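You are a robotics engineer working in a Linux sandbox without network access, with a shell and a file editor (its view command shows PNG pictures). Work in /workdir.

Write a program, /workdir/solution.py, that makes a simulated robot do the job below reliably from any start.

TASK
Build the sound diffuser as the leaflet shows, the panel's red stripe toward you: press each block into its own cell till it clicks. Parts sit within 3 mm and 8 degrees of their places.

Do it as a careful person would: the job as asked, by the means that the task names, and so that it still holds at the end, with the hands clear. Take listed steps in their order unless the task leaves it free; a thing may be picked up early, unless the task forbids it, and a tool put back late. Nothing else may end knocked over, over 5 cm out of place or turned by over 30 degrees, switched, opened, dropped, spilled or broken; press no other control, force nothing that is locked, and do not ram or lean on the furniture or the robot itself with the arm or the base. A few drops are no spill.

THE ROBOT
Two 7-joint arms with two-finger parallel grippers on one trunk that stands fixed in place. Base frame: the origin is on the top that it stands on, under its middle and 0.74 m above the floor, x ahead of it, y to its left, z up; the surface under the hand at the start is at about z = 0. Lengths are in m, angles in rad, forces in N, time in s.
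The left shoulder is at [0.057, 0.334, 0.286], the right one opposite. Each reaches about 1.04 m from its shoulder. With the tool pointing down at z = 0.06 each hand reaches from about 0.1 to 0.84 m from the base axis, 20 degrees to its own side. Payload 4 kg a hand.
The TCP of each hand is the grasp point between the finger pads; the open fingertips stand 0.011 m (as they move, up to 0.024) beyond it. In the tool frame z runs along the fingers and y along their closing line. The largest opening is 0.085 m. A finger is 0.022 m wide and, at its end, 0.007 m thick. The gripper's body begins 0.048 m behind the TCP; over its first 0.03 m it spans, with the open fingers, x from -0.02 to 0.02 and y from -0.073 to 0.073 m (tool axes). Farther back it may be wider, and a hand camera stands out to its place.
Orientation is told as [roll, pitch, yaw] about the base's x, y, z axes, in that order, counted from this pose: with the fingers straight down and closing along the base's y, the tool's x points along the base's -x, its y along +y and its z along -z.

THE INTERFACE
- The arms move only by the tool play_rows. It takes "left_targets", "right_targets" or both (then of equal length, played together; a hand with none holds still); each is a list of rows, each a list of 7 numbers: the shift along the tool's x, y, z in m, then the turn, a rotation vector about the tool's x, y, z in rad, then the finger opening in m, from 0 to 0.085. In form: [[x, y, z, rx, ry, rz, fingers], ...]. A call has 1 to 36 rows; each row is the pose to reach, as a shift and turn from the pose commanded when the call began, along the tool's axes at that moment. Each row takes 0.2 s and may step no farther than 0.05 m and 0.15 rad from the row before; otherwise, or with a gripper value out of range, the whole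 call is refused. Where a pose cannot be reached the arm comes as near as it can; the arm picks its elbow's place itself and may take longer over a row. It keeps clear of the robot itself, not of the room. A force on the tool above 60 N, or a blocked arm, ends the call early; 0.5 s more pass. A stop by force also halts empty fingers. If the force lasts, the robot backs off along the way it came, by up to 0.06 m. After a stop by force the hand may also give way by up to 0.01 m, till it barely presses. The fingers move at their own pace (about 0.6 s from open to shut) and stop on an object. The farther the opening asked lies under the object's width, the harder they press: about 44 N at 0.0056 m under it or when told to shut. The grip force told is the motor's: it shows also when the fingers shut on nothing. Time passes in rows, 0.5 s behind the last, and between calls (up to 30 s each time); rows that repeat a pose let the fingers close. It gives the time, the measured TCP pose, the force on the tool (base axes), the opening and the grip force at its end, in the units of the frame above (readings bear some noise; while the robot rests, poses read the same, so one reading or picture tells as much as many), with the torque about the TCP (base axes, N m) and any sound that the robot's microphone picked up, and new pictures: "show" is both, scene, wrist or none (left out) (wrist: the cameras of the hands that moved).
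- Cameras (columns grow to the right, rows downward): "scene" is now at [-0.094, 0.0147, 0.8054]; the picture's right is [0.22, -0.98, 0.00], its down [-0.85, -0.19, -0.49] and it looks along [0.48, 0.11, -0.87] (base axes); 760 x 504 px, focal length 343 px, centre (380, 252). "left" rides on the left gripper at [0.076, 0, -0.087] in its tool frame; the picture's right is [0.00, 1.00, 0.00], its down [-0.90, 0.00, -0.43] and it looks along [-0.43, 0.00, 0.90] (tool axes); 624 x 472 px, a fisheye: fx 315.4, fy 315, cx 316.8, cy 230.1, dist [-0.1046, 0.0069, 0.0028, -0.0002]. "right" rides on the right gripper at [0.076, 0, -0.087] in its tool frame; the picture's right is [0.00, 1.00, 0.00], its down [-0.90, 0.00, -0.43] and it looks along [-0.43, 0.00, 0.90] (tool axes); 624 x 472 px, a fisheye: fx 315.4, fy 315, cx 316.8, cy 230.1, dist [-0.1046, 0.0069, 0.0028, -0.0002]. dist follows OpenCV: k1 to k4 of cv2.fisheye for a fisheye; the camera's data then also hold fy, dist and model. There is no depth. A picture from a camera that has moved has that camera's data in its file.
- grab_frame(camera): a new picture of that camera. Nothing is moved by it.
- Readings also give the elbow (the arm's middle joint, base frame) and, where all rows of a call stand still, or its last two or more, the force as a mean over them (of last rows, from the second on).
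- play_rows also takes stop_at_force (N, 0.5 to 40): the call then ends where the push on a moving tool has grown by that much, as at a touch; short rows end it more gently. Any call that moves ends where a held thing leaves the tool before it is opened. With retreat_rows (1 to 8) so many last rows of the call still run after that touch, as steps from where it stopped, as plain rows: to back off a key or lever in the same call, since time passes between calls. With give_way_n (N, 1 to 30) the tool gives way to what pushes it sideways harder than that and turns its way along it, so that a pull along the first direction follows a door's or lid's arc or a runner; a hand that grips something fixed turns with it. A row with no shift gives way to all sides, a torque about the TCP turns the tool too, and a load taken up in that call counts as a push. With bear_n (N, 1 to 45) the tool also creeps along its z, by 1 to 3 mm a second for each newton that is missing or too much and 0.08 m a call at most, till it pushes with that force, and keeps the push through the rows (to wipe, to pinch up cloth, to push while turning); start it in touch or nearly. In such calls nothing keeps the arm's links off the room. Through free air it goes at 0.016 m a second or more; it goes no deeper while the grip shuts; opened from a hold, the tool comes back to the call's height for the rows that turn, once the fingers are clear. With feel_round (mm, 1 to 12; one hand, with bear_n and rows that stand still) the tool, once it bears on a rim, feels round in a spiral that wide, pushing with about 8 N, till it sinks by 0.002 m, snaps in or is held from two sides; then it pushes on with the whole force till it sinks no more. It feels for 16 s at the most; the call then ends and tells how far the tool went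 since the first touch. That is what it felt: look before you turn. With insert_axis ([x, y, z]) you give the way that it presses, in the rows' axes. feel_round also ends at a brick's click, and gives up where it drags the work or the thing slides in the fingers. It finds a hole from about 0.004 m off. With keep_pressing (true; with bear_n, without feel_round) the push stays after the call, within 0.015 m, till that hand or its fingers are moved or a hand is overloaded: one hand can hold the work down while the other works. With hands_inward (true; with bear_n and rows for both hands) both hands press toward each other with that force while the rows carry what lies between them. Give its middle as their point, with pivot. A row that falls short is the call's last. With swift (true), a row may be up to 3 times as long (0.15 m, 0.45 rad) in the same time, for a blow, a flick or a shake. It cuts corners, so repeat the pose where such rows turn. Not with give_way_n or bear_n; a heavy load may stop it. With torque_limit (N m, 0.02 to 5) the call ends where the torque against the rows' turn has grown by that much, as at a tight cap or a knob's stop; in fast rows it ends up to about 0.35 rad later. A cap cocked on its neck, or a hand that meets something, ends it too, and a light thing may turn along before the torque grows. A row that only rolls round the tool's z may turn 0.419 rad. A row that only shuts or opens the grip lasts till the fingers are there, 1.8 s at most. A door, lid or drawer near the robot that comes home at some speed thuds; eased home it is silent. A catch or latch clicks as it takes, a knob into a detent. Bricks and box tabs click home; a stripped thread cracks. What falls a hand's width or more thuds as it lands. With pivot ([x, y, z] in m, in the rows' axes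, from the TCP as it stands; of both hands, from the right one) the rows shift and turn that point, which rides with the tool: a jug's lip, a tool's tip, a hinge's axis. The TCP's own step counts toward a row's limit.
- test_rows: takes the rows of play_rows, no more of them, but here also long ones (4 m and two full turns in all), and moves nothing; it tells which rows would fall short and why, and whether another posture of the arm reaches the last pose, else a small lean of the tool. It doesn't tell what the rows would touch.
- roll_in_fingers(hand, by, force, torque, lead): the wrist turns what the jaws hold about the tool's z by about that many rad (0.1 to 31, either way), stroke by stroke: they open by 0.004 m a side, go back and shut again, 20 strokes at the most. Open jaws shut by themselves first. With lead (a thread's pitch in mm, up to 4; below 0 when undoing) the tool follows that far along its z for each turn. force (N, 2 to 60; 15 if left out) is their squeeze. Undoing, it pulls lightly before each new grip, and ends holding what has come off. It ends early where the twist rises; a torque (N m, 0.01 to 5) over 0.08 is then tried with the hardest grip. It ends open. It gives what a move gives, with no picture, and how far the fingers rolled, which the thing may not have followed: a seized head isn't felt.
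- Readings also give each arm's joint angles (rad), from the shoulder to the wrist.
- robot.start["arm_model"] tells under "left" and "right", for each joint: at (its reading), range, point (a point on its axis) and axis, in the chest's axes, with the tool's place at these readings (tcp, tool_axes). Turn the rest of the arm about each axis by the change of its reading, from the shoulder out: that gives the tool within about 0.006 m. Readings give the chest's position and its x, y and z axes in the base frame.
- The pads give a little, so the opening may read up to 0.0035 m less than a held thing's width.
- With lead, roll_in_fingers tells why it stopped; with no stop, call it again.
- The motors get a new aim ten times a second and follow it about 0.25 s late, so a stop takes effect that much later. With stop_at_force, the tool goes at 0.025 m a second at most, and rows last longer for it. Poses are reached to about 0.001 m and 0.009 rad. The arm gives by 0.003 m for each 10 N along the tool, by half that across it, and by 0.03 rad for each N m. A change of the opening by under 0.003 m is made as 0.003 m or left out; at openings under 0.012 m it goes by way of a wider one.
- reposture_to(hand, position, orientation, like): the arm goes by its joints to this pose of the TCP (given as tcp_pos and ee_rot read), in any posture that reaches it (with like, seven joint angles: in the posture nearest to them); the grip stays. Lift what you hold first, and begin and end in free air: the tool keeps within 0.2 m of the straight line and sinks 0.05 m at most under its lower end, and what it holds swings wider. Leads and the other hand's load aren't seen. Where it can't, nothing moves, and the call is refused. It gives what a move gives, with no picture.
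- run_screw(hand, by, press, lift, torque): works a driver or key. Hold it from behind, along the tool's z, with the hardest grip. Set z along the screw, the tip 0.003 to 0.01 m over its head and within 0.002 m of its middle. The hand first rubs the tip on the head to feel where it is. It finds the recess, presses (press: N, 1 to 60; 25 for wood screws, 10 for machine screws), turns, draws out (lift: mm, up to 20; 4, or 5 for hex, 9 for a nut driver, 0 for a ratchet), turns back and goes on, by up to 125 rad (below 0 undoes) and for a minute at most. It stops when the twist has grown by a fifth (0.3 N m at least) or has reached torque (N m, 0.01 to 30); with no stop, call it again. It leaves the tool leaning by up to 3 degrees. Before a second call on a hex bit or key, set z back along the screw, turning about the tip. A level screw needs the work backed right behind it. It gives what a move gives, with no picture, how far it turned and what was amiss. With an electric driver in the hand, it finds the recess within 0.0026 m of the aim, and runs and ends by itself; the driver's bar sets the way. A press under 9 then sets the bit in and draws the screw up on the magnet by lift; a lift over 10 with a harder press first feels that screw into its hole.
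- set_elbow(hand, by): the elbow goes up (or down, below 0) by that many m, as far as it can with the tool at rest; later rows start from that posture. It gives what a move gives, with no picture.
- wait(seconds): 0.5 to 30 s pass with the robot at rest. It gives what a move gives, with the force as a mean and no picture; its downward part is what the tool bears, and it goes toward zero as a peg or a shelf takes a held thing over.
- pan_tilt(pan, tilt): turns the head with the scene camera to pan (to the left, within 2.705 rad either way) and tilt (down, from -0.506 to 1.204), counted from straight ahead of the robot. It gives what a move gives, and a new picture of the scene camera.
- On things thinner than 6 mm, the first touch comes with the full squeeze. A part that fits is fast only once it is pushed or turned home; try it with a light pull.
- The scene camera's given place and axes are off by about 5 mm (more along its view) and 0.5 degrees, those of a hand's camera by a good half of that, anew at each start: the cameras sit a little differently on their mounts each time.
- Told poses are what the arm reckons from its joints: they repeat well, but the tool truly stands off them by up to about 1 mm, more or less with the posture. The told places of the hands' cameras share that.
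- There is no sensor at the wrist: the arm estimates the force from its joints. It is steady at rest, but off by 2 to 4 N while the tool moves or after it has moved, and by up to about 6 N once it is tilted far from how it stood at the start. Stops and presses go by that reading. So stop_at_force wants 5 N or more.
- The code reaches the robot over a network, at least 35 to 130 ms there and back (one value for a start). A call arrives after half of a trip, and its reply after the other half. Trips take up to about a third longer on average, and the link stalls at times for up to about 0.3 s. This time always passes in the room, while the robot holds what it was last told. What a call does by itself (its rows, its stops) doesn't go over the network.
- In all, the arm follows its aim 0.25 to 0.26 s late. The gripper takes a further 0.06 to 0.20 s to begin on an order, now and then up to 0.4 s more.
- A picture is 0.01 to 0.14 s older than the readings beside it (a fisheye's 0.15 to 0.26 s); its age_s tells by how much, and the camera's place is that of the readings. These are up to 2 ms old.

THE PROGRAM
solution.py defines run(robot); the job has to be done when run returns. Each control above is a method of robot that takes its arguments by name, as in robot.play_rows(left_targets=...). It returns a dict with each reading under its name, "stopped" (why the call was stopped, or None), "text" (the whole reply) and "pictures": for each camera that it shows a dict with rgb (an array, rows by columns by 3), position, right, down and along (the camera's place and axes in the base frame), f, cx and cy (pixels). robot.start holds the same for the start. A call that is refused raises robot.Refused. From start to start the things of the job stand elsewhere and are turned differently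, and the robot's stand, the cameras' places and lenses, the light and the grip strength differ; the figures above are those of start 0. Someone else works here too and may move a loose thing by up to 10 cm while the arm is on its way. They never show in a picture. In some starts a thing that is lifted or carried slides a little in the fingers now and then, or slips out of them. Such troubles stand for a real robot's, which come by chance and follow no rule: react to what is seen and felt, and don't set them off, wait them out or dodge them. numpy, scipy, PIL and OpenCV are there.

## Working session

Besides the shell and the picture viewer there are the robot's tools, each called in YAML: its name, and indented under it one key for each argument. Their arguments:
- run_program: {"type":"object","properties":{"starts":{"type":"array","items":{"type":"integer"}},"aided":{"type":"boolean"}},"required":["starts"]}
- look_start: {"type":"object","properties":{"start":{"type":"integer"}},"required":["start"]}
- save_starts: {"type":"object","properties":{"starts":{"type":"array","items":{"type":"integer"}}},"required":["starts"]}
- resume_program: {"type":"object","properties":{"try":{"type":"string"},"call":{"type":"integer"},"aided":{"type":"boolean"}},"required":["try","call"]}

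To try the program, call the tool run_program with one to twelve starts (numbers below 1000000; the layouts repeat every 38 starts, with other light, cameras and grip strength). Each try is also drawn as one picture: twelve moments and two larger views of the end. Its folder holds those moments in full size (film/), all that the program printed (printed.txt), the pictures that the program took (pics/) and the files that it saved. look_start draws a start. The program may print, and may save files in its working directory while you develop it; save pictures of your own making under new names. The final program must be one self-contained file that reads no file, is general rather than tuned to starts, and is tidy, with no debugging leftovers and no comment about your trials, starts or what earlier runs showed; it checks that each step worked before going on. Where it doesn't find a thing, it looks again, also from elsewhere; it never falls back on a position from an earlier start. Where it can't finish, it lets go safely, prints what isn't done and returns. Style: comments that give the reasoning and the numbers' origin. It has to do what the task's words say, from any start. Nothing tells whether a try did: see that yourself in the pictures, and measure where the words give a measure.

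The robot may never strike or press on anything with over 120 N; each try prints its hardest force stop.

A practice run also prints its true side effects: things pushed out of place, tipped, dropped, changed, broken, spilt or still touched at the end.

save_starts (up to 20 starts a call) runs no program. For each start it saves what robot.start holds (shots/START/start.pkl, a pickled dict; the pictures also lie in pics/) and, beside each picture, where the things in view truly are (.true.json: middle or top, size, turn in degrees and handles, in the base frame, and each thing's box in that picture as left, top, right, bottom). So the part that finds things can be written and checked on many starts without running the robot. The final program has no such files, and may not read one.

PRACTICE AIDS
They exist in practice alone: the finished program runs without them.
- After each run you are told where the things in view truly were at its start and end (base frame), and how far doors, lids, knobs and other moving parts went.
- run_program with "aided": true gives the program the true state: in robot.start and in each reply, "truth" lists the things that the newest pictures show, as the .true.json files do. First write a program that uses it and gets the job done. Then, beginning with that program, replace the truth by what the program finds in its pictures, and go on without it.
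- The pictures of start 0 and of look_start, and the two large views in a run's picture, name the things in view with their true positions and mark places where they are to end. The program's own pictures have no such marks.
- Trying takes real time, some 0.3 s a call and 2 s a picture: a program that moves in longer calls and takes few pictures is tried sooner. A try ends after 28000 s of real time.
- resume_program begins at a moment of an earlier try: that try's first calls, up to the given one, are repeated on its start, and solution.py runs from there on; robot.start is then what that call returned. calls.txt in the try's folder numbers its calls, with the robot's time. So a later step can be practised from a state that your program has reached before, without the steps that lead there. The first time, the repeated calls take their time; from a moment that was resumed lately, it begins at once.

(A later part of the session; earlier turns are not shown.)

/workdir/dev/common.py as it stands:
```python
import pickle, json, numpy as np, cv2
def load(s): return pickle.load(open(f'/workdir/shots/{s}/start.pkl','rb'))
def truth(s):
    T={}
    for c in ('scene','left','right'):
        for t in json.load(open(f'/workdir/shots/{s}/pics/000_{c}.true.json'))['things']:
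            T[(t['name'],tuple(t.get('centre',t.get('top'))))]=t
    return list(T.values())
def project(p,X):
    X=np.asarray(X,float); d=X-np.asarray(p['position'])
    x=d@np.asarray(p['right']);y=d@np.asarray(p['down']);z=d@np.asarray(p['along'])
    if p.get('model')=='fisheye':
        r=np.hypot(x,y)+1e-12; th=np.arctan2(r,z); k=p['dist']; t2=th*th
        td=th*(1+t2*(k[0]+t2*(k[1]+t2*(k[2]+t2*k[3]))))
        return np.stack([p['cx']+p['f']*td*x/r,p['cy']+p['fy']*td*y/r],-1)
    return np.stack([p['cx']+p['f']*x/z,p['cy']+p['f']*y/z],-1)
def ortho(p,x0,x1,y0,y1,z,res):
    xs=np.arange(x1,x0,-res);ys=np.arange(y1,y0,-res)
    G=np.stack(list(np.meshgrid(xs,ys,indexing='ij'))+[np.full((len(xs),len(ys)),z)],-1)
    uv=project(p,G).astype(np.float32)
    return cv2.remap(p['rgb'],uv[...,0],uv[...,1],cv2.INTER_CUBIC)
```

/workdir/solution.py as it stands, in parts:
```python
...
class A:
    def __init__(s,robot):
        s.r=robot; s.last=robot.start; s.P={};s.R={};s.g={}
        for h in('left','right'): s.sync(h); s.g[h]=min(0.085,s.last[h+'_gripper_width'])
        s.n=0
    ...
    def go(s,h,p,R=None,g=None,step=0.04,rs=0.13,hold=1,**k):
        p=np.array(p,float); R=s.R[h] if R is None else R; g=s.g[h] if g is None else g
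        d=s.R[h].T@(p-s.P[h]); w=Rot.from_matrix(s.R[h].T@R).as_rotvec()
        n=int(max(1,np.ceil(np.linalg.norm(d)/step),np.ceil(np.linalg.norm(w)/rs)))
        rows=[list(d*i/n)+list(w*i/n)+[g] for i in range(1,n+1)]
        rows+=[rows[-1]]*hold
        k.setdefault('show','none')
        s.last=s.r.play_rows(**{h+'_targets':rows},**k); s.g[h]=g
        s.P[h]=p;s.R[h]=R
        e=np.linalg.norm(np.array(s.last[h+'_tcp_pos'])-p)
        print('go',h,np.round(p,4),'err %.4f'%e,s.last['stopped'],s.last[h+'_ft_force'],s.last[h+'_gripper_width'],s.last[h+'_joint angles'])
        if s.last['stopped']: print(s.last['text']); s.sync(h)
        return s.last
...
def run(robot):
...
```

```bash
cd /workdir
cat > dev/kin_test.py <<'E'
from common import *
from scipy.spatial.transform import Rotation as Rot
import re,ast
R0=np.diag([-1.,1,-1])
def rpy(r,p,y): return Rot.from_euler('xyz',[r,p,y]).as_matrix()@R0
def rot(v): return cv2.Rodrigues(np.asarray(v,float))[0]
def rv(R): return Rot.from_matrix(R).as_rotvec()
class K:
    def __init__(s,m,ch):
        s.at=np.array(m['at']);s.pt=np.array(m['point'])+ch;s.ax=np.array(m['axis']);s.ax/=np.linalg.norm(s.ax,axis=1)[:,None]
        s.tcp=np.array(m['tcp'])+ch;s.R=np.array(m['tool_axes']).T
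    def fk(s,q):
        R=np.eye(3);t=np.zeros(3);P=[];A=[]
        for i in range(7):
            P.append(R@s.pt[i]+t);A.append(R@s.ax[i])
            r=rot(s.ax[i]*(q[i]-s.at[i])); t=t+R@(s.pt[i]-r@s.pt[i]);R=R@r
        return R@s.tcp+t,R@s.R,np.array(P),np.array(A)
    def follow(s,q,p1,R1,w=0,q0=None):
        p0,Ra,_,_=s.fk(q);d=rv(R1@Ra.T);n=int(max(np.linalg.norm(p1-p0)/0.02,np.linalg.norm(d)/0.07))+1
        for i in list(range(1,n+1))+[n]:
            p,R,P,A=s.fk(q);J=np.vstack([np.cross(A,p-P).T,A.T])
            e=np.r_[p0+(p1-p0)*i/n-p,rv(rot(d*i/n)@Ra@R.T)]
            Ji=J.T@np.linalg.inv(J@J.T+1e-4*np.eye(6)); q=q+Ji@e
            if w: q=q+w*(np.eye(7)-Ji@J)@(q0-q)
        return q
d=load(0)
import glob
for run in('004_start0','007_start0','005_start0'):
  h='right' if run.startswith('005') else 'left'
  k=K(d['arm_model'][h],np.array(d['chest position'])); q=np.array(d[h+'_joint angles'])
  for f in sorted(glob.glob(f'/workdir/runs/{run}/*.pkl')):
    _,r=pickle.load(open(f,'rb')); qr=np.array(r[h+'_joint angles']); p,R,P,_=k.fk(qr)
    qe=k.follow(q,p,R); Pe=k.fk(qe)[2]
    print(np.round(p,2),'fkerr %.4f'%np.linalg.norm(p-r[h+'_tcp_pos']),'elbow',np.round(P[3],2),'emul diff',np.round(Pe[3]-P[3],2),np.round(qe-qr,2)); q=qr
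E
cd dev; python3 kin_test.py
```

```text
[0.3  0.45 0.35] fkerr 0.0007 elbow [0.03 0.6  0.61] emul diff [-0. -0.  0.] [-0.01 -0.01  0.   -0.   -0.   -0.01  0.01]
[ 0.42 -0.    0.16] fkerr 0.0003 elbow [0.35 0.28 0.58] emul diff [ 0.  0. -0.] [-0.  0. -0. -0.  0.  0. -0.]
[ 0.47 -0.    0.13] fkerr 0.0007 elbow [0.42 0.27 0.49] emul diff [ 0.  0. -0.] [-0.  0. -0. -0.  0.  0. -0.]
[0.42 0.05 0.1 ] fkerr 0.0006 elbow [0.45 0.36 0.45] emul diff [-0.03 -0.01  0.06] [ 0.02 -0.16  0.2   0.   -0.15 -0.19  0.1 ]
[0.46 0.05 0.12] fkerr 0.0007 elbow [0.48 0.34 0.28] emul diff [-0.03  0.04  0.17] [-0.11 -0.4   0.52 -0.   -0.37 -0.55  0.12]
[0.46 0.   0.09] fkerr 0.0006 elbow [0.48 0.35 0.28] emul diff [-0.   -0.02 -0.04] [ 0.04  0.09 -0.13  0.    0.09  0.14  0.  ]
[0.46 0.07 0.2 ] fkerr 0.0004 elbow [0.4  0.28 0.52] emul diff [ 0.05 -0.   -0.11] [-0.01  0.28 -0.47 -0.    0.33  0.34 -0.18]
[0.14 0.07 0.2 ] fkerr 0.0005 elbow [0.36 0.24 0.57] emul diff [ 0. -0. -0.] [-0.    0.01 -0.01 -0.    0.01  0.01 -0.01]
[0.14 0.07 0.2 ] fkerr 0.0005 elbow [0.36 0.24 0.57] emul diff [0. 0. 0.] [-0. -0.  0.  0.  0. -0.  0.]
[0.21 0.01 0.15] fkerr 0.0007 elbow [0.26 0.26 0.65] emul diff [-0. -0.  0.] [ 0.01 -0.01  0.02  0.   -0.02 -0.01  0.02]
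[ 0.42 -0.07  0.08] fkerr 0.0016 elbow [0.39 0.21 0.52] emul diff [ 0.  0. -0.] [-0.  0. -0. -0.  0.  0. -0.]
[ 0.42 -0.07  0.07] fkerr 0.0004 elbow [0.39 0.21 0.52] emul diff [ 0.  0. -0.] [-0.  0. -0. -0.  0.  0. -0.]
[ 0.42 -0.07  0.09] fkerr 0.0014 elbow [0.38 0.22 0.53] emul diff [ 0.  0. -0.] [-0.    0.   -0.01 -0.    0.01  0.   -0.  ]
[ 0.42 -0.07  0.15] fkerr 0.0005 elbow [0.37 0.22 0.55] emul diff [ 0.  0. -0.] [-0.    0.   -0.01 -0.    0.01  0.   -0.01]
[0.26 0.11 0.15] fkerr 0.0005 elbow [0.21 0.33 0.68] emul diff [-0. -0.  0.] [ 0.01 -0.    0.01  0.   -0.01 -0.    0.01]
[ 0.46 -0.03  0.08] fkerr 0.0004 elbow [0.4  0.25 0.52] emul diff [-0. -0.  0.] [ 0.   -0.    0.01  0.   -0.01 -0.    0.  ]
[ 0.46 -0.03  0.07] fkerr 0.0002 elbow [0.4  0.24 0.52] emul diff [ 0.  0. -0.] [-0.  0. -0. -0.  0.  0. -0.]
[ 0.46 -0.03  0.09] fkerr 0.0006 elbow [0.4  0.25 0.53] emul diff [ 0.  0. -0.] [-0.    0.   -0.01 -0.    0.    0.   -0.  ]
[ 0.46 -0.03  0.15] fkerr 0.0008 elbow [0.38 0.25 0.55] emul diff [ 0.  0. -0.] [-0.    0.   -0.01 -0.    0.01  0.   -0.01]
[ 0.62 -0.    0.3 ] fkerr 0.0010 elbow [ 0.37 -0.17  0.52] emul diff [-0.  0.  0.] [ 0.   -0.    0.02  0.   -0.02 -0.    0.  ]
[ 0.62 -0.01  0.26] fkerr 0.0009 elbow [ 0.38 -0.11  0.45] emul diff [-0.   -0.    0.01] [-0.   -0.01 -0.01  0.03  0.01 -0.02 -0.01]
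[ 0.62 -0.09  0.24] fkerr 0.0004 elbow [ 0.37 -0.12  0.48] emul diff [ 0. -0. -0.] [-0.    0.   -0.01 -0.    0.01  0.   -0.  ]
[ 0.56 -0.09  0.16] fkerr 0.0007 elbow [ 0.34 -0.18  0.56] emul diff [ 0. -0. -0.] [-0.  0. -0. -0.  0.  0. -0.]
```

```bash
cd /workdir; mkdir -p dev/parts; cat > dev/parts/10_geom.py <<'E'
import itertools
from collections import namedtuple

import cv2
import numpy as np
from scipy.optimize import least_squares, linear_sum_assignment
from scipy.spatial.transform import Rotation

# ---------------------------------------------------------------- the kit
# Lengths are in m. The kit's sizes were measured on the parts; where the parts are is
# always taken from the pictures.
SIDE = 0.038                      # every block is this square
LENGTH = {"white": 0.030, "yellow": 0.055, "teal": 0.080, "brown": 0.105}  # leaflet's order
COUNT = {"white": 5, "yellow": 4, "teal": 4, "brown": 4}                   # leaflet's parts list
COLS, ROWS = 5, 4                 # cells along the stripe, and away from it
PITCH, WALL, RIM = 0.041, 0.002, 0.012
BOARD_TOP, CELL_FLOOR, PANEL_TOP = 0.009, 0.027, 0.039
PANEL_HALF = np.array([COLS, ROWS]) * PITCH / 2 - WALL / 2 + RIM
BOARD_HALF = np.array([0.340, 0.135])  # the building board, with the panel in its middle
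STRIPE_HALF = np.array([0.0295, 0.0037])

UP = np.array([0.0, 0.0, 1.0])
DOWN_R = np.diag([-1.0, 1.0, -1.0])    # the tool's axes at roll = pitch = yaw = 0


class Failed(Exception):
    """A step did not work; the caller looks again or gives up."""


# ---------------------------------------------------------------- poses and boxes
def unit(v):
    return v / (np.linalg.norm(v, axis=-1, keepdims=True) + 1e-12)


def rot(v):
    """Rotation matrix (or a stack of them) of a rotation vector."""
    v = np.asarray(v, float)
    return cv2.Rodrigues(v)[0] if v.ndim == 1 else Rotation.from_rotvec(v).as_matrix()


def rotvec(R):
    return Rotation.from_matrix(R).as_rotvec()


def angle(Ra, Rb):
    return float(np.arccos(np.clip((np.trace(Ra.T @ Rb) - 1) / 2, -1, 1)))


def swing(a, b):
    """Rotation vector of the shortest turn from direction a to direction b."""
    n = np.cross(a, b)
    return unit(n) * np.arctan2(np.linalg.norm(n), a @ b)


def tool(yaw=0.0, pitch=0.0):
    """Tool axes; a negative pitch swings the fingers away from the hand camera."""
    return rot(UP * yaw) @ rot([0.0, pitch, 0.0]) @ DOWN_R


class Pose(namedtuple("Pose", "p R")):
    """A place and axes (the columns of R)."""

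    def __matmul__(self, other):
        return Pose(self.p + self.R @ other.p, self.R @ other.R)

    def inv(self):
        return Pose(-self.R.T @ self.p, self.R.T)

    def shifted(self, d):
        return Pose(self.p + d, self.R)

    def apply(self, points):
        return points @ self.R.T + self.p


CORNERS = np.array(list(itertools.product((-1.0, 1.0), repeat=3)))


class Boxes(namedtuple("Boxes", "c R h")):
    """A stack of boxes: middles, axes and half sizes."""

    @staticmethod
    def spans(rows):
        """From rows of x0, x1, y0, y1, z0, z1."""
        s = np.array(rows, float).reshape(-1, 3, 2)
        return Boxes(s.mean(2), np.tile(np.eye(3), (len(s), 1, 1)), np.abs(s[..., 1] - s[..., 0]) / 2)

    @staticmethod
    def join(parts):
        return Boxes(*(np.concatenate(f) for f in zip(Boxes.spans([]), *parts)))

    def at(self, *poses):
        """These boxes carried to each of the poses, pose by pose."""
        p, R = np.array([a.p for a in poses]), np.array([a.R for a in poses])
        return Boxes((p[:, None] + np.einsum("nij,mj->nmi", R, self.c)).reshape(-1, 3),
                     (R[:, None] @ self.R[None]).reshape(-1, 3, 3), np.tile(self.h, (len(p), 1)))

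    def corners(self):
        return self.c[:, None] + np.einsum("nij,nkj->nki", self.R, CORNERS * self.h[:, None])

    def gaps(self, other, far=0.03):
        """Each box's clearance from the other boxes (separating axes), capped at far."""
        out = np.full(len(self.c), far)
        reach = [np.einsum("nij,nj->ni", np.abs(b.R), b.h) for b in (self, other)]
        near = np.abs(self.c[:, None] - other.c[None]) < reach[0][:, None] + reach[1][None] + far
        i, j = np.nonzero(near.all(2))
        if len(i):
            A, B = self.R[i].transpose(0, 2, 1), other.R[j].transpose(0, 2, 1)
            axes = np.concatenate([A, B, unit(np.cross(A[:, :, None], B[:, None])).reshape(-1, 9, 3)], 1)
            gap = (np.abs(axes @ (other.c[j] - self.c[i])[..., None])
                   - np.abs(axes @ self.R[i]) @ self.h[i][..., None]
                   - np.abs(axes @ other.R[j]) @ other.h[j][..., None])[..., 0]
            gap[np.linalg.norm(axes, axis=2) < 0.5] = -1.0  # parallel edges give no axis
            np.minimum.at(out, i, gap.max(1))
        return out

    def hide(self, eye, points):
        """Which of the points lie behind one of the boxes, seen from the eye."""
        o = np.einsum("nji,nj->ni", self.R, eye - self.c)[:, None]
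        d = np.einsum("nji,mj->nmi", self.R, points - eye) + 1e-12
        a, b = (-self.h[:, None] - o) / d, (self.h[:, None] - o) / d
        enter, leave = np.minimum(a, b).max(2), np.maximum(a, b).min(2)
        return ((enter < leave) & (enter < 0.995) & (leave > 0)).any(0)


def half_size(colour):
    return np.array([SIDE, SIDE, LENGTH[colour]]) / 2


class Block:
    """A block; the z axis of its pose runs along its length."""

    def __init__(self, colour, pose):
        self.colour, self.pose, self.half = colour, pose, half_size(colour)

    def box(self, grow=0.0):
        return Boxes(self.pose.p[None], self.pose.R[None], self.half[None] + grow)


E
cat > dev/parts/20_arm.py <<'E'
# ---------------------------------------------------------------- the hand and the arm
OPEN = 0.085
ROW_SHIFT, ROW_TURN = 0.045, 0.14  # just under what one row may step
WRIST = 0.31                       # from the TCP back to the wrist's middle (arm model)


def tip_reach(opening):
    """How far the fingertips stand beyond the TCP: they swing on links 57 mm long,
    from 24 mm when shut to 11 mm when open."""
    return 0.0243 - 0.057 + np.sqrt(0.057 ** 2 - (opening / 2 - 0.006) ** 2)


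def hand_boxes(opening):
    """The hand's outline in the tool's axes, measured with the other hand's camera."""
    y, t = opening / 2, tip_reach(opening)
    rows = []
    for s in (-1, 1):
        rows += [[-0.011, 0.011, s * y, s * (y + 0.0075), t - 0.038, t],              # pad
                 [-0.009, 0.009, s * y, s * (y + 0.014), t - 0.040, t - 0.005],        # its back
                 [-0.017, 0.017, s * y, s * (y + 0.033), t - 0.062, t - 0.038]]        # knuckle
    wide = max(0.069, y + 0.033)
    rows += [[-0.020, 0.020, -wide, wide, -0.100, -0.048],       # palm and links
             [-0.040, 0.040, -0.040, 0.040, -WRIST, -0.098],     # housing and wrist
             [-0.053, -0.030, -0.020, 0.020, -0.122, -0.084],    # plug box
             [0.035, 0.102, -0.020, 0.020, -0.128, -0.084],      # hand camera
             [0.035, 0.082, -0.047, 0.047, -0.172, -0.134]]      # sensor head
    return Boxes.spans(rows)


def line(a, b, step=ROW_SHIFT, turns=0):
    """Poses from a (left out) to b, a row apart. The lean and the turn about the vertical
    change evenly, so the fingers keep pointing downward; turns adds whole turns, to go
    the other way round."""
    leans = [swing(-UP, x.R[:, 2]) for x in (a, b)]
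    yaws = [rotvec(rot(-lean) @ x.R @ DOWN_R)[2] for lean, x in zip(leans, (a, b))]
    turn = (yaws[1] - yaws[0] + np.pi) % (2 * np.pi) - np.pi
    turn -= np.copysign(2 * np.pi * turns, turn)
    lean = np.linalg.norm(leans[1] - leans[0])
    n = int(max(np.linalg.norm(b.p - a.p) / step, (np.hypot(turn, lean) + 0.3 * lean) / ROW_TURN)) + 1
    return [Pose(a.p + (b.p - a.p) * k, rot(leans[0] + (leans[1] - leans[0]) * k) @ tool(yaws[0] + turn * k))
            for k in np.arange(1, n + 1) / n]


class Arm:
    """One arm: its kinematics, its latest readings and the pose it was last told."""

    def __init__(self, robot, name):
        self.robot, self.name = robot, name
        self.side = 1.0 if name == "left" else -1.0
        model, chest = robot.start["arm_model"][name], np.array(robot.start["chest position"])
        self.zero, self.range = np.array(model["at"]), np.array(model["range"])
        self.points, self.axes = np.array(model["point"]) + chest, unit(np.array(model["axis"]))
        self.tcp = Pose(np.array(model["tcp"]) + chest, np.array(model["tool_axes"]).T)
        self.shoulder = self.points[1]
        self.read(robot.start)
        self.aim, self.opening = self.pose, OPEN
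        self.held = None  # the Block in the fingers, its pose in the tool's axes

    def read(self, reply):
        get = lambda key: np.array(reply[f"{self.name}_{key}"])
        self.pose = Pose(get("tcp_pos"), Rotation.from_euler("xyz", get("ee_rot")).as_matrix() @ DOWN_R)
        self.q, self.force, self.width = get("joint angles"), get("ft_force"), float(get("gripper_width"))

    def forward(self, q):
        """The tool's pose, and each joint's point and axis, at these joint angles."""
        R, t, points, axes = np.eye(3), np.zeros(3), np.empty((7, 3)), np.empty((7, 3))
        for i in range(7):
            points[i], axes[i] = R @ self.points[i] + t, R @ self.axes[i]
            R = R @ rot(self.axes[i] * (q[i] - self.zero[i]))
            t = points[i] - R @ self.points[i]
        return Pose(t, R) @ self.tcp, points, axes

    def follow(self, q, poses):
        """Predict the joints along a path: the arm goes by least joint motion. Gives the last
        joint angles and the links' points for each pose, or None where the path comes near a
        joint's end (the arm would then swing its elbow far out to make up for it)."""
        margin = np.array([0.15, 0.15, 0.15, 0.04, 0.15, 0.08, 0.15])
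        low = np.minimum(self.range[:, 0] + margin, q - 0.01)
        high = np.maximum(self.range[:, 1] - margin, q + 0.01)
        low[3] = min(0.25, q[3] - 0.01)  # a nearly straight elbow follows badly
        links = []
        now, points, axes = self.forward(q)
        for goal in poses:
            for _ in range(8):
                error = np.r_[goal.p - now.p, cv2.Rodrigues(goal.R @ now.R.T)[0][:, 0]]
                if np.abs(error[:3]).max() < 0.001 and np.abs(error[3:]).max() < 0.004:
                    break
                J = np.vstack([np.cross(axes, now.p - points).T, axes.T])
                step = J.T @ np.linalg.solve(J @ J.T + 1e-5 * np.eye(6), error)
                q = q + step * min(1.0, 0.12 / np.abs(step).max())
                now, points, axes = self.forward(q)
            else:
                return None
            if (q < low).any() or (q > high).any():
                return None
            links.append(points[[1, 3, 5]])
        return q, np.array(links)

    def play(self, poses, opening=None, hold=0, **options):
        """Go through the poses, then stand for hold rows. Gives the last reply."""
        self.opening = self.opening if opening is None else opening
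        poses = list(poses) + [(poses or [self.aim])[-1]] * hold
        while poses:
            rows, back = [], self.aim.inv()
            for pose in poses[:36]:
                local = back @ pose
                row = np.r_[local.p, rotvec(local.R), self.opening]
                if rows and np.linalg.norm(row[3:6] - rows[-1][3:6]) > 0.149:
                    break  # far from the call's first pose, rotation vectors step wider
                rows.append(row)
            reply = getattr(self.robot, "play_rows")(
                **{f"{self.name}_targets": np.round(rows, 6).tolist()}, show="none", **options)
            self.read(reply)
            self.aim, poses = poses[len(rows) - 1], poses[len(rows):]
            if reply["stopped"] or options.get("bear_n"):
                # The robot now counts from where the tool got to.
                kept = not options.get("bear_n") and angle(self.aim.R, self.pose.R) < 0.02
                self.aim = Pose(self.pose.p, self.aim.R if kept else self.pose.R)
                break
        return reply


E
cat dev/parts/10_geom.py dev/parts/20_arm.py > solution.py; cat >> solution.py <<'E'
import pickle,time
def run(robot):
    L,Rr=Arm(robot,'left'),Arm(robot,'right'); out=[]; t0=time.time()
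    def go(a,p,R,turns=0):
        path=line(a.aim,Pose(np.array(p,float),R),turns=turns); f=a.follow(a.q,path)
        if f is None: print('no way',a.name,p); return False
        r=a.play(path,hold=2); print(a.name,p,'%.4f'%np.linalg.norm(a.pose.p-p),np.round(a.q-f[0],2).max(),r['stopped']) if np.linalg.norm(a.pose.p-p)>0.002 else 0; return True
    def pic(c,a):
        r=robot.grab_frame(camera=c); out.append((c,r['pictures'][c],{k:v for k,v in r.items() if k!='pictures'},tuple(a.pose),a.width))
    go(Rr,[0.3,Rr.aim.p[1],0.34],tool()); go(Rr,[0.25,-0.42,0.33],tool()); go(L,[0.25,0.45,0.33],tool())
    robot.pan_tilt(pan=0.0,tilt=1.05); pic('scene',L)
    for p,R in [([0.2,0.1,0.25],tool(0,0.1)),([0.42,0.08,0.25],tool()),([0.6,0.1,0.25],tool(0,-0.1)),([0.73,0.06,0.24],tool(0,-0.45)),
                ([0.44,0,0.16],tool(0,0.1)),([0.42,0.01,0.16],tool(1.57,0.1)),([0.40,-0.01,0.16],tool(3.0,0.1)),([0.25,0.45,0.33],tool())]:
        if go(L,p,R) and p[1]<0.4: pic('left',L)
    for p,R in [([0.22,-0.1,0.25],tool(0,0.1)),([0.44,-0.01,0.16],tool(0,0.1)),([0.42,-0.03,0.16],tool(-1.57,0.1)),([0.58,-0.04,0.24],tool(-1.57,-0.3)),([0.40,-0.01,0.16],tool(-3.0,0.1))]:
        if go(Rr,p,R): pic('right',Rr)
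    pickle.dump(out,open('views.pkl','wb')); print('real',time.time()-t0)
E
```

```text
(no output)
```

run_program:
  starts: [3,6,7,10,19,28,30,31]
  aided: true

```text
start 3: the program ran to its end; ended at 28 s after 25 calls; force stops 0; side effects: none; picture: runs/009_start3/film.png
truly, at the start (base frame, m): white diffuser block middle [0.155, 0.059, 0.024], turned 93.0 degrees; white diffuser block middle [0.156, 0.005, 0.024], turned -11.0 degrees; white diffuser block middle [0.261, 0.187, 0.015], turned 9.0 degrees; white diffuser block middle [0.575, 0.002, 0.024], turned -8.0 degrees; white diffuser block middle [0.593, 0.279, 0.015], turned -22.0 degrees; yellow diffuser block middle [0.778, 0.164, 0.019], turned -53.0 degrees; yellow diffuser block middle [0.186, 0.162, 0.024], turned 139.0 degrees; yellow diffuser block middle [0.228, 0.048, 0.028], turned 160.0 degrees; yellow diffuser block middle [0.672, 0.051, 0.028], turned 5.0 degrees; teal diffuser block middle [0.031, 0.136, 0.019], turned -84.0 degrees; teal diffuser block middle [0.568, 0.155, 0.019], turned -174.0 degrees; teal diffuser block middle [0.74, 0.045, 0.028], turned -22.0 degrees; teal diffuser block middle [0.429, -0.149, 0.028], turned -87.0 degrees; brown diffuser block middle [0.105, -0.1, 0.062], turned -180.0 degrees; brown diffuser block middle [0.218, -0.052, 0.028], turned -65.0 degrees; brown diffuser block middle [0.666, -0.1, 0.062], turned -179.0 degrees
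truly, at the end (base frame, m): white diffuser block middle [0.155, 0.059, 0.024], turned 93.0 degrees; white diffuser block middle [0.156, 0.005, 0.024], turned -11.0 degrees; white diffuser block middle [0.261, 0.187, 0.015], turned 9.0 degrees; white diffuser block middle [0.575, 0.002, 0.024], turned -8.0 degrees; white diffuser block middle [0.593, 0.279, 0.015], turned -22.0 degrees; yellow diffuser block middle [0.778, 0.164, 0.019], turned -53.0 degrees; yellow diffuser block middle [0.186, 0.162, 0.024], turned 139.0 degrees; yellow diffuser block middle [0.228, 0.048, 0.028], turned 160.0 degrees; yellow diffuser block middle [0.672, 0.051, 0.028], turned 5.0 degrees; teal diffuser block middle [0.031, 0.136, 0.019], turned -84.0 degrees; teal diffuser block middle [0.568, 0.155, 0.019], turned -174.0 degrees; teal diffuser block middle [0.74, 0.045, 0.028], turned -22.0 degrees; teal diffuser block middle [0.429, -0.149, 0.028], turned -87.0 degrees; brown diffuser block middle [0.105, -0.1, 0.062], turned -180.0 degrees; brown diffuser block middle [0.218, -0.052, 0.028], turned -65.0 degrees; brown diffuser block middle [0.666, -0.1, 0.062], turned -179.0 degrees
no way right [0.25, -0.42, 0.33]
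no way left [0.25, 0.45, 0.33]
no way left [0.25, 0.45, 0.33]
right [0.44, -0.01, 0.16] 0.1753 0.42 None
right [0.42, -0.03, 0.16] 0.1763 0.36 None
right [0.58, -0.04, 0.24] 0.2860 1.24 None
no way right [0.4, -0.01, 0.16]
real 52.84957575798035

start 6: the program ran to its end; ended at 28 s after 25 calls; force stops 0; side effects: none; picture: runs/009_start6/film.png
truly, at the start (base frame, m): white diffuser block middle [0.095, 0.04, 0.024], turned 165.0 degrees; white diffuser block middle [0.24, -0.018, 0.024], turned 89.0 degrees; white diffuser block middle [0.282, 0.271, 0.015], turned 88.0 degrees; white diffuser block middle [0.778, -0.035, 0.022], turned -12.0 degrees; white diffuser block middle [0.678, 0.108, 0.024], turned -125.0 degrees; yellow diffuser block middle [0.801, 0.152, 0.019], turned 10.0 degrees; yellow diffuser block middle [0.253, 0.176, 0.019], turned 179.0 degrees; yellow diffuser block middle [0.26, 0.051, 0.028], turned -63.0 degrees; yellow diffuser block middle [0.669, 0.031, 0.028], turned -156.0 degrees; teal diffuser block middle [0.097, 0.178, 0.019], turned 123.0 degrees; teal diffuser block middle [0.501, 0.153, 0.025], turned 90.0 degrees; teal diffuser block middle [0.816, 0.082, 0.019], turned -101.0 degrees; teal diffuser block middle [0.482, -0.198, 0.019], turned -157.0 degrees; brown diffuser block middle [0.09, -0.146, 0.028], turned -93.0 degrees; brown diffuser block middle [0.163, -0.132, 0.028], turned -85.0 degrees; brown diffuser block middle [0.659, -0.09, 0.028], turned -74.0 degrees
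truly, at the end (base frame, m): white diffuser block middle [0.095, 0.04, 0.024], turned 165.0 degrees; white diffuser block middle [0.24, -0.018, 0.024], turned 89.0 degrees; white diffuser block middle [0.282, 0.271, 0.015], turned 88.0 degrees; white diffuser block middle [0.678, 0.108, 0.024], turned -125.0 degrees; yellow diffuser block middle [0.801, 0.152, 0.019], turned 10.0 degrees; yellow diffuser block middle [0.253, 0.176, 0.019], turned 179.0 degrees; yellow diffuser block middle [0.26, 0.051, 0.028], turned -63.0 degrees; yellow diffuser block middle [0.669, 0.031, 0.028], turned -156.0 degrees; teal diffuser block middle [0.097, 0.178, 0.019], turned 123.0 degrees; teal diffuser block middle [0.501, 0.153, 0.025], turned 90.0 degrees; teal diffuser block middle [0.816, 0.082, 0.019], turned -101.0 degrees; teal diffuser block middle [0.482, -0.198, 0.019], turned -157.0 degrees; brown diffuser block middle [0.09, -0.146, 0.028], turned -93.0 degrees; brown diffuser block middle [0.163, -0.132, 0.028], turned -85.0 degrees; brown diffuser block middle [0.659, -0.09, 0.028], turned -74.0 degrees; brown diffuser block middle [0.735, -0.1, 0.062], turned 176.0 degrees
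no way right [0.25, -0.42, 0.33]
no way left [0.25, 0.45, 0.33]
no way left [0.25, 0.45, 0.33]
right [0.44, -0.01, 0.16] 0.1756 0.43 None
right [0.42, -0.03, 0.16] 0.1762 0.35 None
right [0.58, -0.04, 0.24] 0.2868 1.24 None
no way right [0.4, -0.01, 0.16]
real 44.54233169555664

start 7: the program ran to its end; ended at 27 s after 25 calls; force stops 0; side effects: none; picture: runs/009_start7/film.png
truly, at the start (base frame, m): white diffuser block middle [0.172, 0.108, 0.024], turned -120.0 degrees; white diffuser block middle [0.239, 0.147, 0.02], turned -89.0 degrees; white diffuser block middle [0.319, 0.174, 0.015], turned 133.0 degrees; white diffuser block middle [0.712, 0.032, 0.024], turned 36.0 degrees; white diffuser block middle [0.643, 0.145, 0.02], turned -90.0 degrees; yellow diffuser block middle [0.532, 0.177, 0.019], turned -32.0 degrees; yellow diffuser block middle [0.14, 0.178, 0.019], turned 117.0 degrees; yellow diffuser block middle [0.224, -0.012, 0.028], turned -6.0 degrees; yellow diffuser block middle [0.731, 0.153, 0.024], turned 90.0 degrees; teal diffuser block middle [0.106, 0.015, 0.028], turned -157.0 degrees; teal diffuser block middle [0.83, 0.043, 0.019], turned -90.0 degrees; teal diffuser block middle [0.586, 0.071, 0.028], turned -104.0 degrees; teal diffuser block middle [0.589, -0.133, 0.028], turned -111.0 degrees; brown diffuser block middle [0.105, -0.1, 0.062], turned -180.0 degrees; brown diffuser block middle [0.116, -0.169, 0.024], turned -93.0 degrees; brown diffuser block middle [0.656, -0.062, 0.028], turned -67.0 degrees
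truly, at the end (base frame, m): white diffuser block middle [0.172, 0.108, 0.024], turned -120.0 degrees; white diffuser block middle [0.239, 0.147, 0.02], turned -89.0 degrees; white diffuser block middle [0.319, 0.174, 0.015], turned 133.0 degrees; white diffuser block middle [0.712, 0.032, 0.024], turned 36.0 degrees; white diffuser block middle [0.643, 0.145, 0.02], turned -90.0 degrees; yellow diffuser block middle [0.532, 0.177, 0.019], turned -32.0 degrees; yellow diffuser block middle [0.14, 0.178, 0.019], turned 117.0 degrees; yellow diffuser block middle [0.224, -0.012, 0.028], turned -6.0 degrees; yellow diffuser block middle [0.731, 0.153, 0.024], turned 90.0 degrees; teal diffuser block middle [0.106, 0.015, 0.028], turned -157.0 degrees; teal diffuser block middle [0.83, 0.043, 0.019], turned -90.0 degrees; teal diffuser block middle [0.586, 0.071, 0.028], turned -104.0 degrees; teal diffuser block middle [0.589, -0.133, 0.028], turned -111.0 degrees; brown diffuser block middle [0.105, -0.1, 0.062], turned -180.0 degrees; brown diffuser block middle [0.116, -0.169, 0.024], turned -93.0 degrees; brown diffuser block middle [0.656, -0.062, 0.028], turned -67.0 degrees
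no way right [0.25, -0.42, 0.33]
no way left [0.25, 0.45, 0.33]
no way left [0.25, 0.45, 0.33]
right [0.44, -0.01, 0.16] 0.1744 0.42 None
right [0.42, -0.03, 0.16] 0.1742 0.35 None
right [0.58, -0.04, 0.24] 0.2856 1.24 None
no way right [0.4, -0.01, 0.16]
real 42.73750066757202

start 10: the program ran to its end; ended at 29 s after 25 calls; force stops 0; side effects: none; picture: runs/009_start10/film.png
truly, at the start (base frame, m): white diffuser block middle [0.132, 0.072, 0.024], turned -2.0 degrees; white diffuser block middle [0.368, 0.151, 0.02], turned 57.0 degrees; white diffuser block middle [0.157, 0.252, 0.015], turned -78.0 degrees; white diffuser block middle [0.505, 0.236, 0.015], turned 104.0 degrees; white diffuser block middle [0.682, 0.026, 0.024], turned -178.0 degrees; yellow diffuser block middle [0.688, 0.098, 0.028], turned -93.0 degrees; yellow diffuser block middle [0.24, -0.011, 0.028], turned -55.0 degrees; yellow diffuser block middle [0.196, 0.178, 0.019], turned 55.0 degrees; yellow diffuser block middle [0.741, 0.157, 0.019], turned -21.0 degrees; teal diffuser block middle [0.133, -0.02, 0.028], turned -88.0 degrees; teal diffuser block middle [0.587, -0.043, 0.028], turned -81.0 degrees; teal diffuser block middle [0.831, -0.052, 0.019], turned -152.0 degrees; teal diffuser block middle [0.314, -0.16, 0.026], turned -90.0 degrees; brown diffuser block middle [0.053, -0.145, 0.026], turned -180.0 degrees; brown diffuser block middle [0.157, -0.139, 0.028], turned -110.0 degrees; brown diffuser block middle [0.666, -0.1, 0.062], turned -179.0 degrees
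truly, at the end (base frame, m): white diffuser block middle [0.132, 0.072, 0.024], turned -2.0 degrees; white diffuser block middle [0.368, 0.151, 0.02], turned 57.0 degrees; white diffuser block middle [0.157, 0.252, 0.015], turned -78.0 degrees; white diffuser block middle [0.505, 0.236, 0.015], turned 104.0 degrees; white diffuser block middle [0.682, 0.026, 0.024], turned -178.0 degrees; yellow diffuser block middle [0.688, 0.098, 0.028], turned -93.0 degrees; yellow diffuser block middle [0.24, -0.011, 0.028], turned -55.0 degrees; yellow diffuser block middle [0.196, 0.178, 0.019], turned 55.0 degrees; yellow diffuser block middle [0.741, 0.157, 0.019], turned -21.0 degrees; teal diffuser block middle [0.133, -0.02, 0.028], turned -88.0 degrees; teal diffuser block middle [0.587, -0.043, 0.028], turned -81.0 degrees; teal diffuser block middle [0.314, -0.16, 0.026], turned -90.0 degrees; brown diffuser block middle [0.053, -0.145, 0.026], turned -180.0 degrees; brown diffuser block middle [0.157, -0.139, 0.028], turned -110.0 degrees; brown diffuser block middle [0.666, -0.1, 0.062], turned -179.0 degrees; brown diffuser block middle [0.735, -0.1, 0.062], turned 176.0 degrees
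no way right [0.25, -0.42, 0.33]
no way left [0.25, 0.45, 0.33]
no way left [0.25, 0.45, 0.33]
right [0.44, -0.01, 0.16] 0.1738 0.42 None
right [0.42, -0.03, 0.16] 0.1748 0.35 None
right [0.58, -0.04, 0.24] 0.2863 1.24 None
no way right [0.4, -0.01, 0.16]
real 54.33840465545654

start 19: the program ran to its end; ended at 16 s after 13 calls; force stops 0; side effects: none; picture: runs/009_start19/film.png
truly, at the start (base frame, m): white diffuser block middle [0.274, 0.212, 0.015], turned 89.0 degrees; white diffuser block middle [0.263, -0.006, 0.024], turned 113.0 degrees; white diffuser block middle [0.144, 0.114, 0.024], turned 69.0 degrees; white diffuser block middle [0.559, 0.123, 0.024], turned -23.0 degrees; white diffuser block middle [0.735, 0.114, 0.024], turned 21.0 degrees; yellow diffuser block middle [0.819, 0.009, 0.019], turned -106.0 degrees; yellow diffuser block middle [0.067, 0.169, 0.019], turned -11.0 degrees; yellow diffuser block middle [0.326, 0.145, 0.025], turned 90.0 degrees; yellow diffuser block middle [0.647, 0.159, 0.023], turned 115.0 degrees; teal diffuser block middle [0.124, 0.051, 0.028], turned 103.0 degrees; teal diffuser block middle [0.708, -0.009, 0.028], turned -172.0 degrees; teal diffuser block middle [0.814, 0.07, 0.019], turned -29.0 degrees; teal diffuser block middle [0.379, -0.196, 0.019], turned -71.0 degrees; brown diffuser block middle [0.054, -0.125, 0.026], turned -180.0 degrees; brown diffuser block middle [0.157, -0.163, 0.026], turned -94.0 degrees; brown diffuser block middle [0.47, 0.147, 0.024], turned 90.0 degrees
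truly, at the end (base frame, m): white diffuser block middle [0.274, 0.212, 0.015], turned 89.0 degrees; white diffuser block middle [0.263, -0.006, 0.024], turned 113.0 degrees; white diffuser block middle [0.144, 0.114, 0.024], turned 69.0 degrees; white diffuser block middle [0.559, 0.123, 0.024], turned -23.0 degrees; white diffuser block middle [0.735, 0.114, 0.024], turned 21.0 degrees; yellow diffuser block middle [0.067, 0.169, 0.019], turned -11.0 degrees; yellow diffuser block middle [0.326, 0.145, 0.025], turned 90.0 degrees; yellow diffuser block middle [0.647, 0.159, 0.023], turned 115.0 degrees; teal diffuser block middle [0.124, 0.051, 0.028], turned 103.0 degrees; teal diffuser block middle [0.708, -0.009, 0.028], turned -172.0 degrees; teal diffuser block middle [0.814, 0.07, 0.019], turned -29.0 degrees; teal diffuser block middle [0.379, -0.196, 0.019], turned -71.0 degrees; brown diffuser block middle [0.054, -0.125, 0.026], turned -180.0 degrees; brown diffuser block middle [0.157, -0.163, 0.026], turned -94.0 degrees; brown diffuser block middle [0.47, 0.147, 0.024], turned 90.0 degrees; brown diffuser block middle [0.735, -0.1, 0.062], turned 176.0 degrees
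no way right [0.25, -0.42, 0.33]
no way left [0.25, 0.45, 0.33]
no way left [0.2, 0.1, 0.25]
no way left [0.42, 0.08, 0.25]
no way left [0.6, 0.1, 0.25]
no way left [0.73, 0.06, 0.24]
no way left [0.44, 0, 0.16]
no way left [0.42, 0.01, 0.16]
no way left [0.4, -0.01, 0.16]
no way left [0.25, 0.45, 0.33]
real 28.591474056243896

start 28: the program ran to its end; ended at 16 s after 13 calls; force stops 0; side effects: none; picture: runs/009_start28/film.png
truly, at the start (base frame, m): white diffuser block middle [0.208, 0.259, 0.015], turned -90.0 degrees; white diffuser block middle [0.251, 0.087, 0.024], turned 10.0 degrees; white diffuser block middle [0.344, 0.152, 0.02], turned 28.0 degrees; white diffuser block middle [0.499, 0.137, 0.022], turned -119.0 degrees; white diffuser block middle [0.759, 0.126, 0.024], turned 141.0 degrees; yellow diffuser block middle [0.631, 0.099, 0.028], turned 3.0 degrees; yellow diffuser block middle [0.238, 0.175, 0.019], turned 47.0 degrees; yellow diffuser block middle [0.094, 0.152, 0.024], turned 90.0 degrees; yellow diffuser block middle [0.576, -0.01, 0.028], turned -59.0 degrees; teal diffuser block middle [0.15, 0.075, 0.028], turned 34.0 degrees; teal diffuser block middle [0.593, 0.161, 0.019], turned -163.0 degrees; teal diffuser block middle [0.751, 0.055, 0.028], turned -54.0 degrees; teal diffuser block middle [0.43, -0.199, 0.019], turned 75.0 degrees; brown diffuser block middle [0.114, -0.049, 0.028], turned -7.0 degrees; brown diffuser block middle [0.253, -0.069, 0.028], turned -7.0 degrees; brown diffuser block middle [0.601, -0.075, 0.028], turned 111.0 degrees
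truly, at the end (base frame, m): white diffuser block middle [0.208, 0.259, 0.015], turned -90.0 degrees; white diffuser block middle [0.251, 0.087, 0.024], turned 10.0 degrees; white diffuser block middle [0.344, 0.152, 0.02], turned 28.0 degrees; white diffuser block middle [0.499, 0.137, 0.022], turned -119.0 degrees; white diffuser block middle [0.759, 0.126, 0.024], turned 141.0 degrees; yellow diffuser block middle [0.631, 0.099, 0.028], turned 3.0 degrees; yellow diffuser block middle [0.238, 0.175, 0.019], turned 47.0 degrees; yellow diffuser block middle [0.094, 0.152, 0.024], turned 90.0 degrees; yellow diffuser block middle [0.576, -0.01, 0.028], turned -59.0 degrees; teal diffuser block middle [0.15, 0.075, 0.028], turned 34.0 degrees; teal diffuser block middle [0.593, 0.161, 0.019], turned -163.0 degrees; teal diffuser block middle [0.751, 0.055, 0.028], turned -54.0 degrees; teal diffuser block middle [0.43, -0.199, 0.019], turned 75.0 degrees; brown diffuser block middle [0.114, -0.049, 0.028], turned -7.0 degrees; brown diffuser block middle [0.253, -0.069, 0.028], turned -7.0 degrees; brown diffuser block middle [0.601, -0.075, 0.028], turned 111.0 degrees
no way right [0.25, -0.42, 0.33]
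no way left [0.25, 0.45, 0.33]
no way left [0.2, 0.1, 0.25]
no way left [0.42, 0.08, 0.25]
no way left [0.6, 0.1, 0.25]
no way left [0.73, 0.06, 0.24]
no way left [0.44, 0, 0.16]
no way left [0.42, 0.01, 0.16]
no way left [0.4, -0.01, 0.16]
no way left [0.25, 0.45, 0.33]
real 25.890053510665894

start 30: the program ran to its end; ended at 27 s after 25 calls; force stops 0; side effects: none; picture: runs/009_start30/film.png
truly, at the start (base frame, m): white diffuser block middle [0.13, 0.052, 0.024], turned 10.0 degrees; white diffuser block middle [0.191, 0.143, 0.021], turned -15.0 degrees; white diffuser block middle [0.231, 0.064, 0.024], turned -102.0 degrees; white diffuser block middle [0.605, 0.124, 0.024], turned 20.0 degrees; white diffuser block middle [0.684, 0.091, 0.024], turned 106.0 degrees; yellow diffuser block middle [0.731, -0.003, 0.028], turned -23.0 degrees; yellow diffuser block middle [0.099, 0.153, 0.024], turned 90.0 degrees; yellow diffuser block middle [0.384, 0.162, 0.019], turned -95.0 degrees; yellow diffuser block middle [0.812, 0.055, 0.019], turned 61.0 degrees; teal diffuser block middle [0.135, -0.019, 0.028], turned -92.0 degrees; teal diffuser block middle [0.651, -0.038, 0.028], turned -120.0 degrees; teal diffuser block middle [0.703, 0.177, 0.019], turned -79.0 degrees; teal diffuser block middle [0.414, -0.16, 0.025], turned -90.0 degrees; brown diffuser block middle [0.109, -0.162, 0.026], turned -90.0 degrees; brown diffuser block middle [0.245, -0.086, 0.028], turned -75.0 degrees; brown diffuser block middle [0.588, -0.068, 0.028], turned -84.0 degrees
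truly, at the end (base frame, m): white diffuser block middle [0.13, 0.052, 0.024], turned 10.0 degrees; white diffuser block middle [0.191, 0.143, 0.021], turned -15.0 degrees; white diffuser block middle [0.231, 0.064, 0.024], turned -102.0 degrees; white diffuser block middle [0.605, 0.124, 0.024], turned 20.0 degrees; white diffuser block middle [0.684, 0.091, 0.024], turned 106.0 degrees; yellow diffuser block middle [0.731, -0.003, 0.028], turned -23.0 degrees; yellow diffuser block middle [0.099, 0.153, 0.024], turned 90.0 degrees; yellow diffuser block middle [0.384, 0.162, 0.019], turned -95.0 degrees; yellow diffuser block middle [0.812, 0.055, 0.019], turned 61.0 degrees; teal diffuser block middle [0.135, -0.019, 0.028], turned -92.0 degrees; teal diffuser block middle [0.651, -0.038, 0.028], turned -120.0 degrees; teal diffuser block middle [0.703, 0.177, 0.019], turned -79.0 degrees; teal diffuser block middle [0.414, -0.16, 0.025], turned -90.0 degrees; brown diffuser block middle [0.109, -0.162, 0.026], turned -90.0 degrees; brown diffuser block middle [0.245, -0.086, 0.028], turned -75.0 degrees; brown diffuser block middle [0.588, -0.068, 0.028], turned -84.0 degrees
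no way right [0.25, -0.42, 0.33]
no way left [0.25, 0.45, 0.33]
no way left [0.25, 0.45, 0.33]
right [0.44, -0.01, 0.16] 0.1751 0.42 None
right [0.42, -0.03, 0.16] 0.1753 0.35 None
right [0.58, -0.04, 0.24] 0.2858 1.24 None
no way right [0.4, -0.01, 0.16]
real 53.58622097969055

start 31: the program ran to its end; ended at 28 s after 25 calls; force stops 0; side effects: none; picture: runs/009_start31/film.png
truly, at the start (base frame, m): white diffuser block middle [0.106, 0.013, 0.024], turned 106.0 degrees; white diffuser block middle [0.056, 0.209, 0.015], turned 54.0 degrees; white diffuser block middle [0.299, 0.126, 0.024], turned -176.0 degrees; white diffuser block middle [0.695, 0.252, 0.015], turned -90.0 degrees; white diffuser block middle [0.717, 0.012, 0.024], turned -132.0 degrees; yellow diffuser block middle [0.633, 0.143, 0.025], turned 90.0 degrees; yellow diffuser block middle [0.225, 0.168, 0.019], turned 118.0 degrees; yellow diffuser block middle [0.173, 0.09, 0.028], turned -148.0 degrees; yellow diffuser block middle [0.581, -0.018, 0.028], turned -86.0 degrees; teal diffuser block middle [0.15, 0.158, 0.024], turned 90.0 degrees; teal diffuser block middle [0.81, 0.078, 0.024], turned 7.0 degrees; teal diffuser block middle [0.543, 0.143, 0.026], turned 90.0 degrees; teal diffuser block middle [0.258, -0.12, 0.028], turned -124.0 degrees; brown diffuser block middle [0.115, -0.156, 0.027], turned -90.0 degrees; brown diffuser block middle [0.157, -0.057, 0.028], turned 36.0 degrees; brown diffuser block middle [0.674, -0.061, 0.028], turned 61.0 degrees
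truly, at the end (base frame, m): white diffuser block middle [0.106, 0.013, 0.024], turned 106.0 degrees; white diffuser block middle [0.056, 0.209, 0.015], turned 54.0 degrees; white diffuser block middle [0.299, 0.126, 0.024], turned -176.0 degrees; white diffuser block middle [0.695, 0.252, 0.015], turned -90.0 degrees; white diffuser block middle [0.717, 0.012, 0.024], turned -132.0 degrees; yellow diffuser block middle [0.633, 0.143, 0.025], turned 90.0 degrees; yellow diffuser block middle [0.225, 0.168, 0.019], turned 118.0 degrees; yellow diffuser block middle [0.173, 0.09, 0.028], turned -148.0 degrees; yellow diffuser block middle [0.581, -0.018, 0.028], turned -86.0 degrees; teal diffuser block middle [0.15, 0.158, 0.024], turned 90.0 degrees; teal diffuser block middle [0.81, 0.078, 0.024], turned 7.0 degrees; teal diffuser block middle [0.543, 0.143, 0.026], turned 90.0 degrees; teal diffuser block middle [0.258, -0.12, 0.028], turned -124.0 degrees; brown diffuser block middle [0.115, -0.156, 0.027], turned -90.0 degrees; brown diffuser block middle [0.157, -0.057, 0.028], turned 36.0 degrees; brown diffuser block middle [0.674, -0.061, 0.028], turned 61.0 degrees
no way right [0.25, -0.42, 0.33]
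no way left [0.25, 0.45, 0.33]
no way left [0.25, 0.45, 0.33]
right [0.44, -0.01, 0.16] 0.1747 0.42 None
right [0.42, -0.03, 0.16] 0.1747 0.35 None
right [0.58, -0.04, 0.24] 0.2867 1.25 None
no way right [0.4, -0.01, 0.16]
real 46.094523429870605
```

```bash
ls /workdir/runs
```

```text
002_start1
004_start0
005_start0
005_start2
006_start0
007_start0
008_start0
009_start10
009_start19
009_start28
009_start3
009_start30
009_start31
009_start6
009_start7
```

```bash
cd /workdir
python3 - <<'E'
import pickle,cv2,numpy as np
rows=[]
for s in (3,6,10,30):
    V=pickle.load(open(f'runs/009_start{s}/views.pkl','rb'))
    rows.append(np.hstack([V[i][1]['rgb'][:400,:,::-1] for i in (1,3,4)]))
cv2.imwrite('dev/v.jpg',np.vstack(rows),[1,90])
for c,p,r,_,_ in V:
    print(c,[t for t in r.get('truth',[]) if 'block' not in t['name']])
E
```

```text
scene []
left []
left []
left []
left []
left []
left []
left []
right []
right []
right []
right []
```

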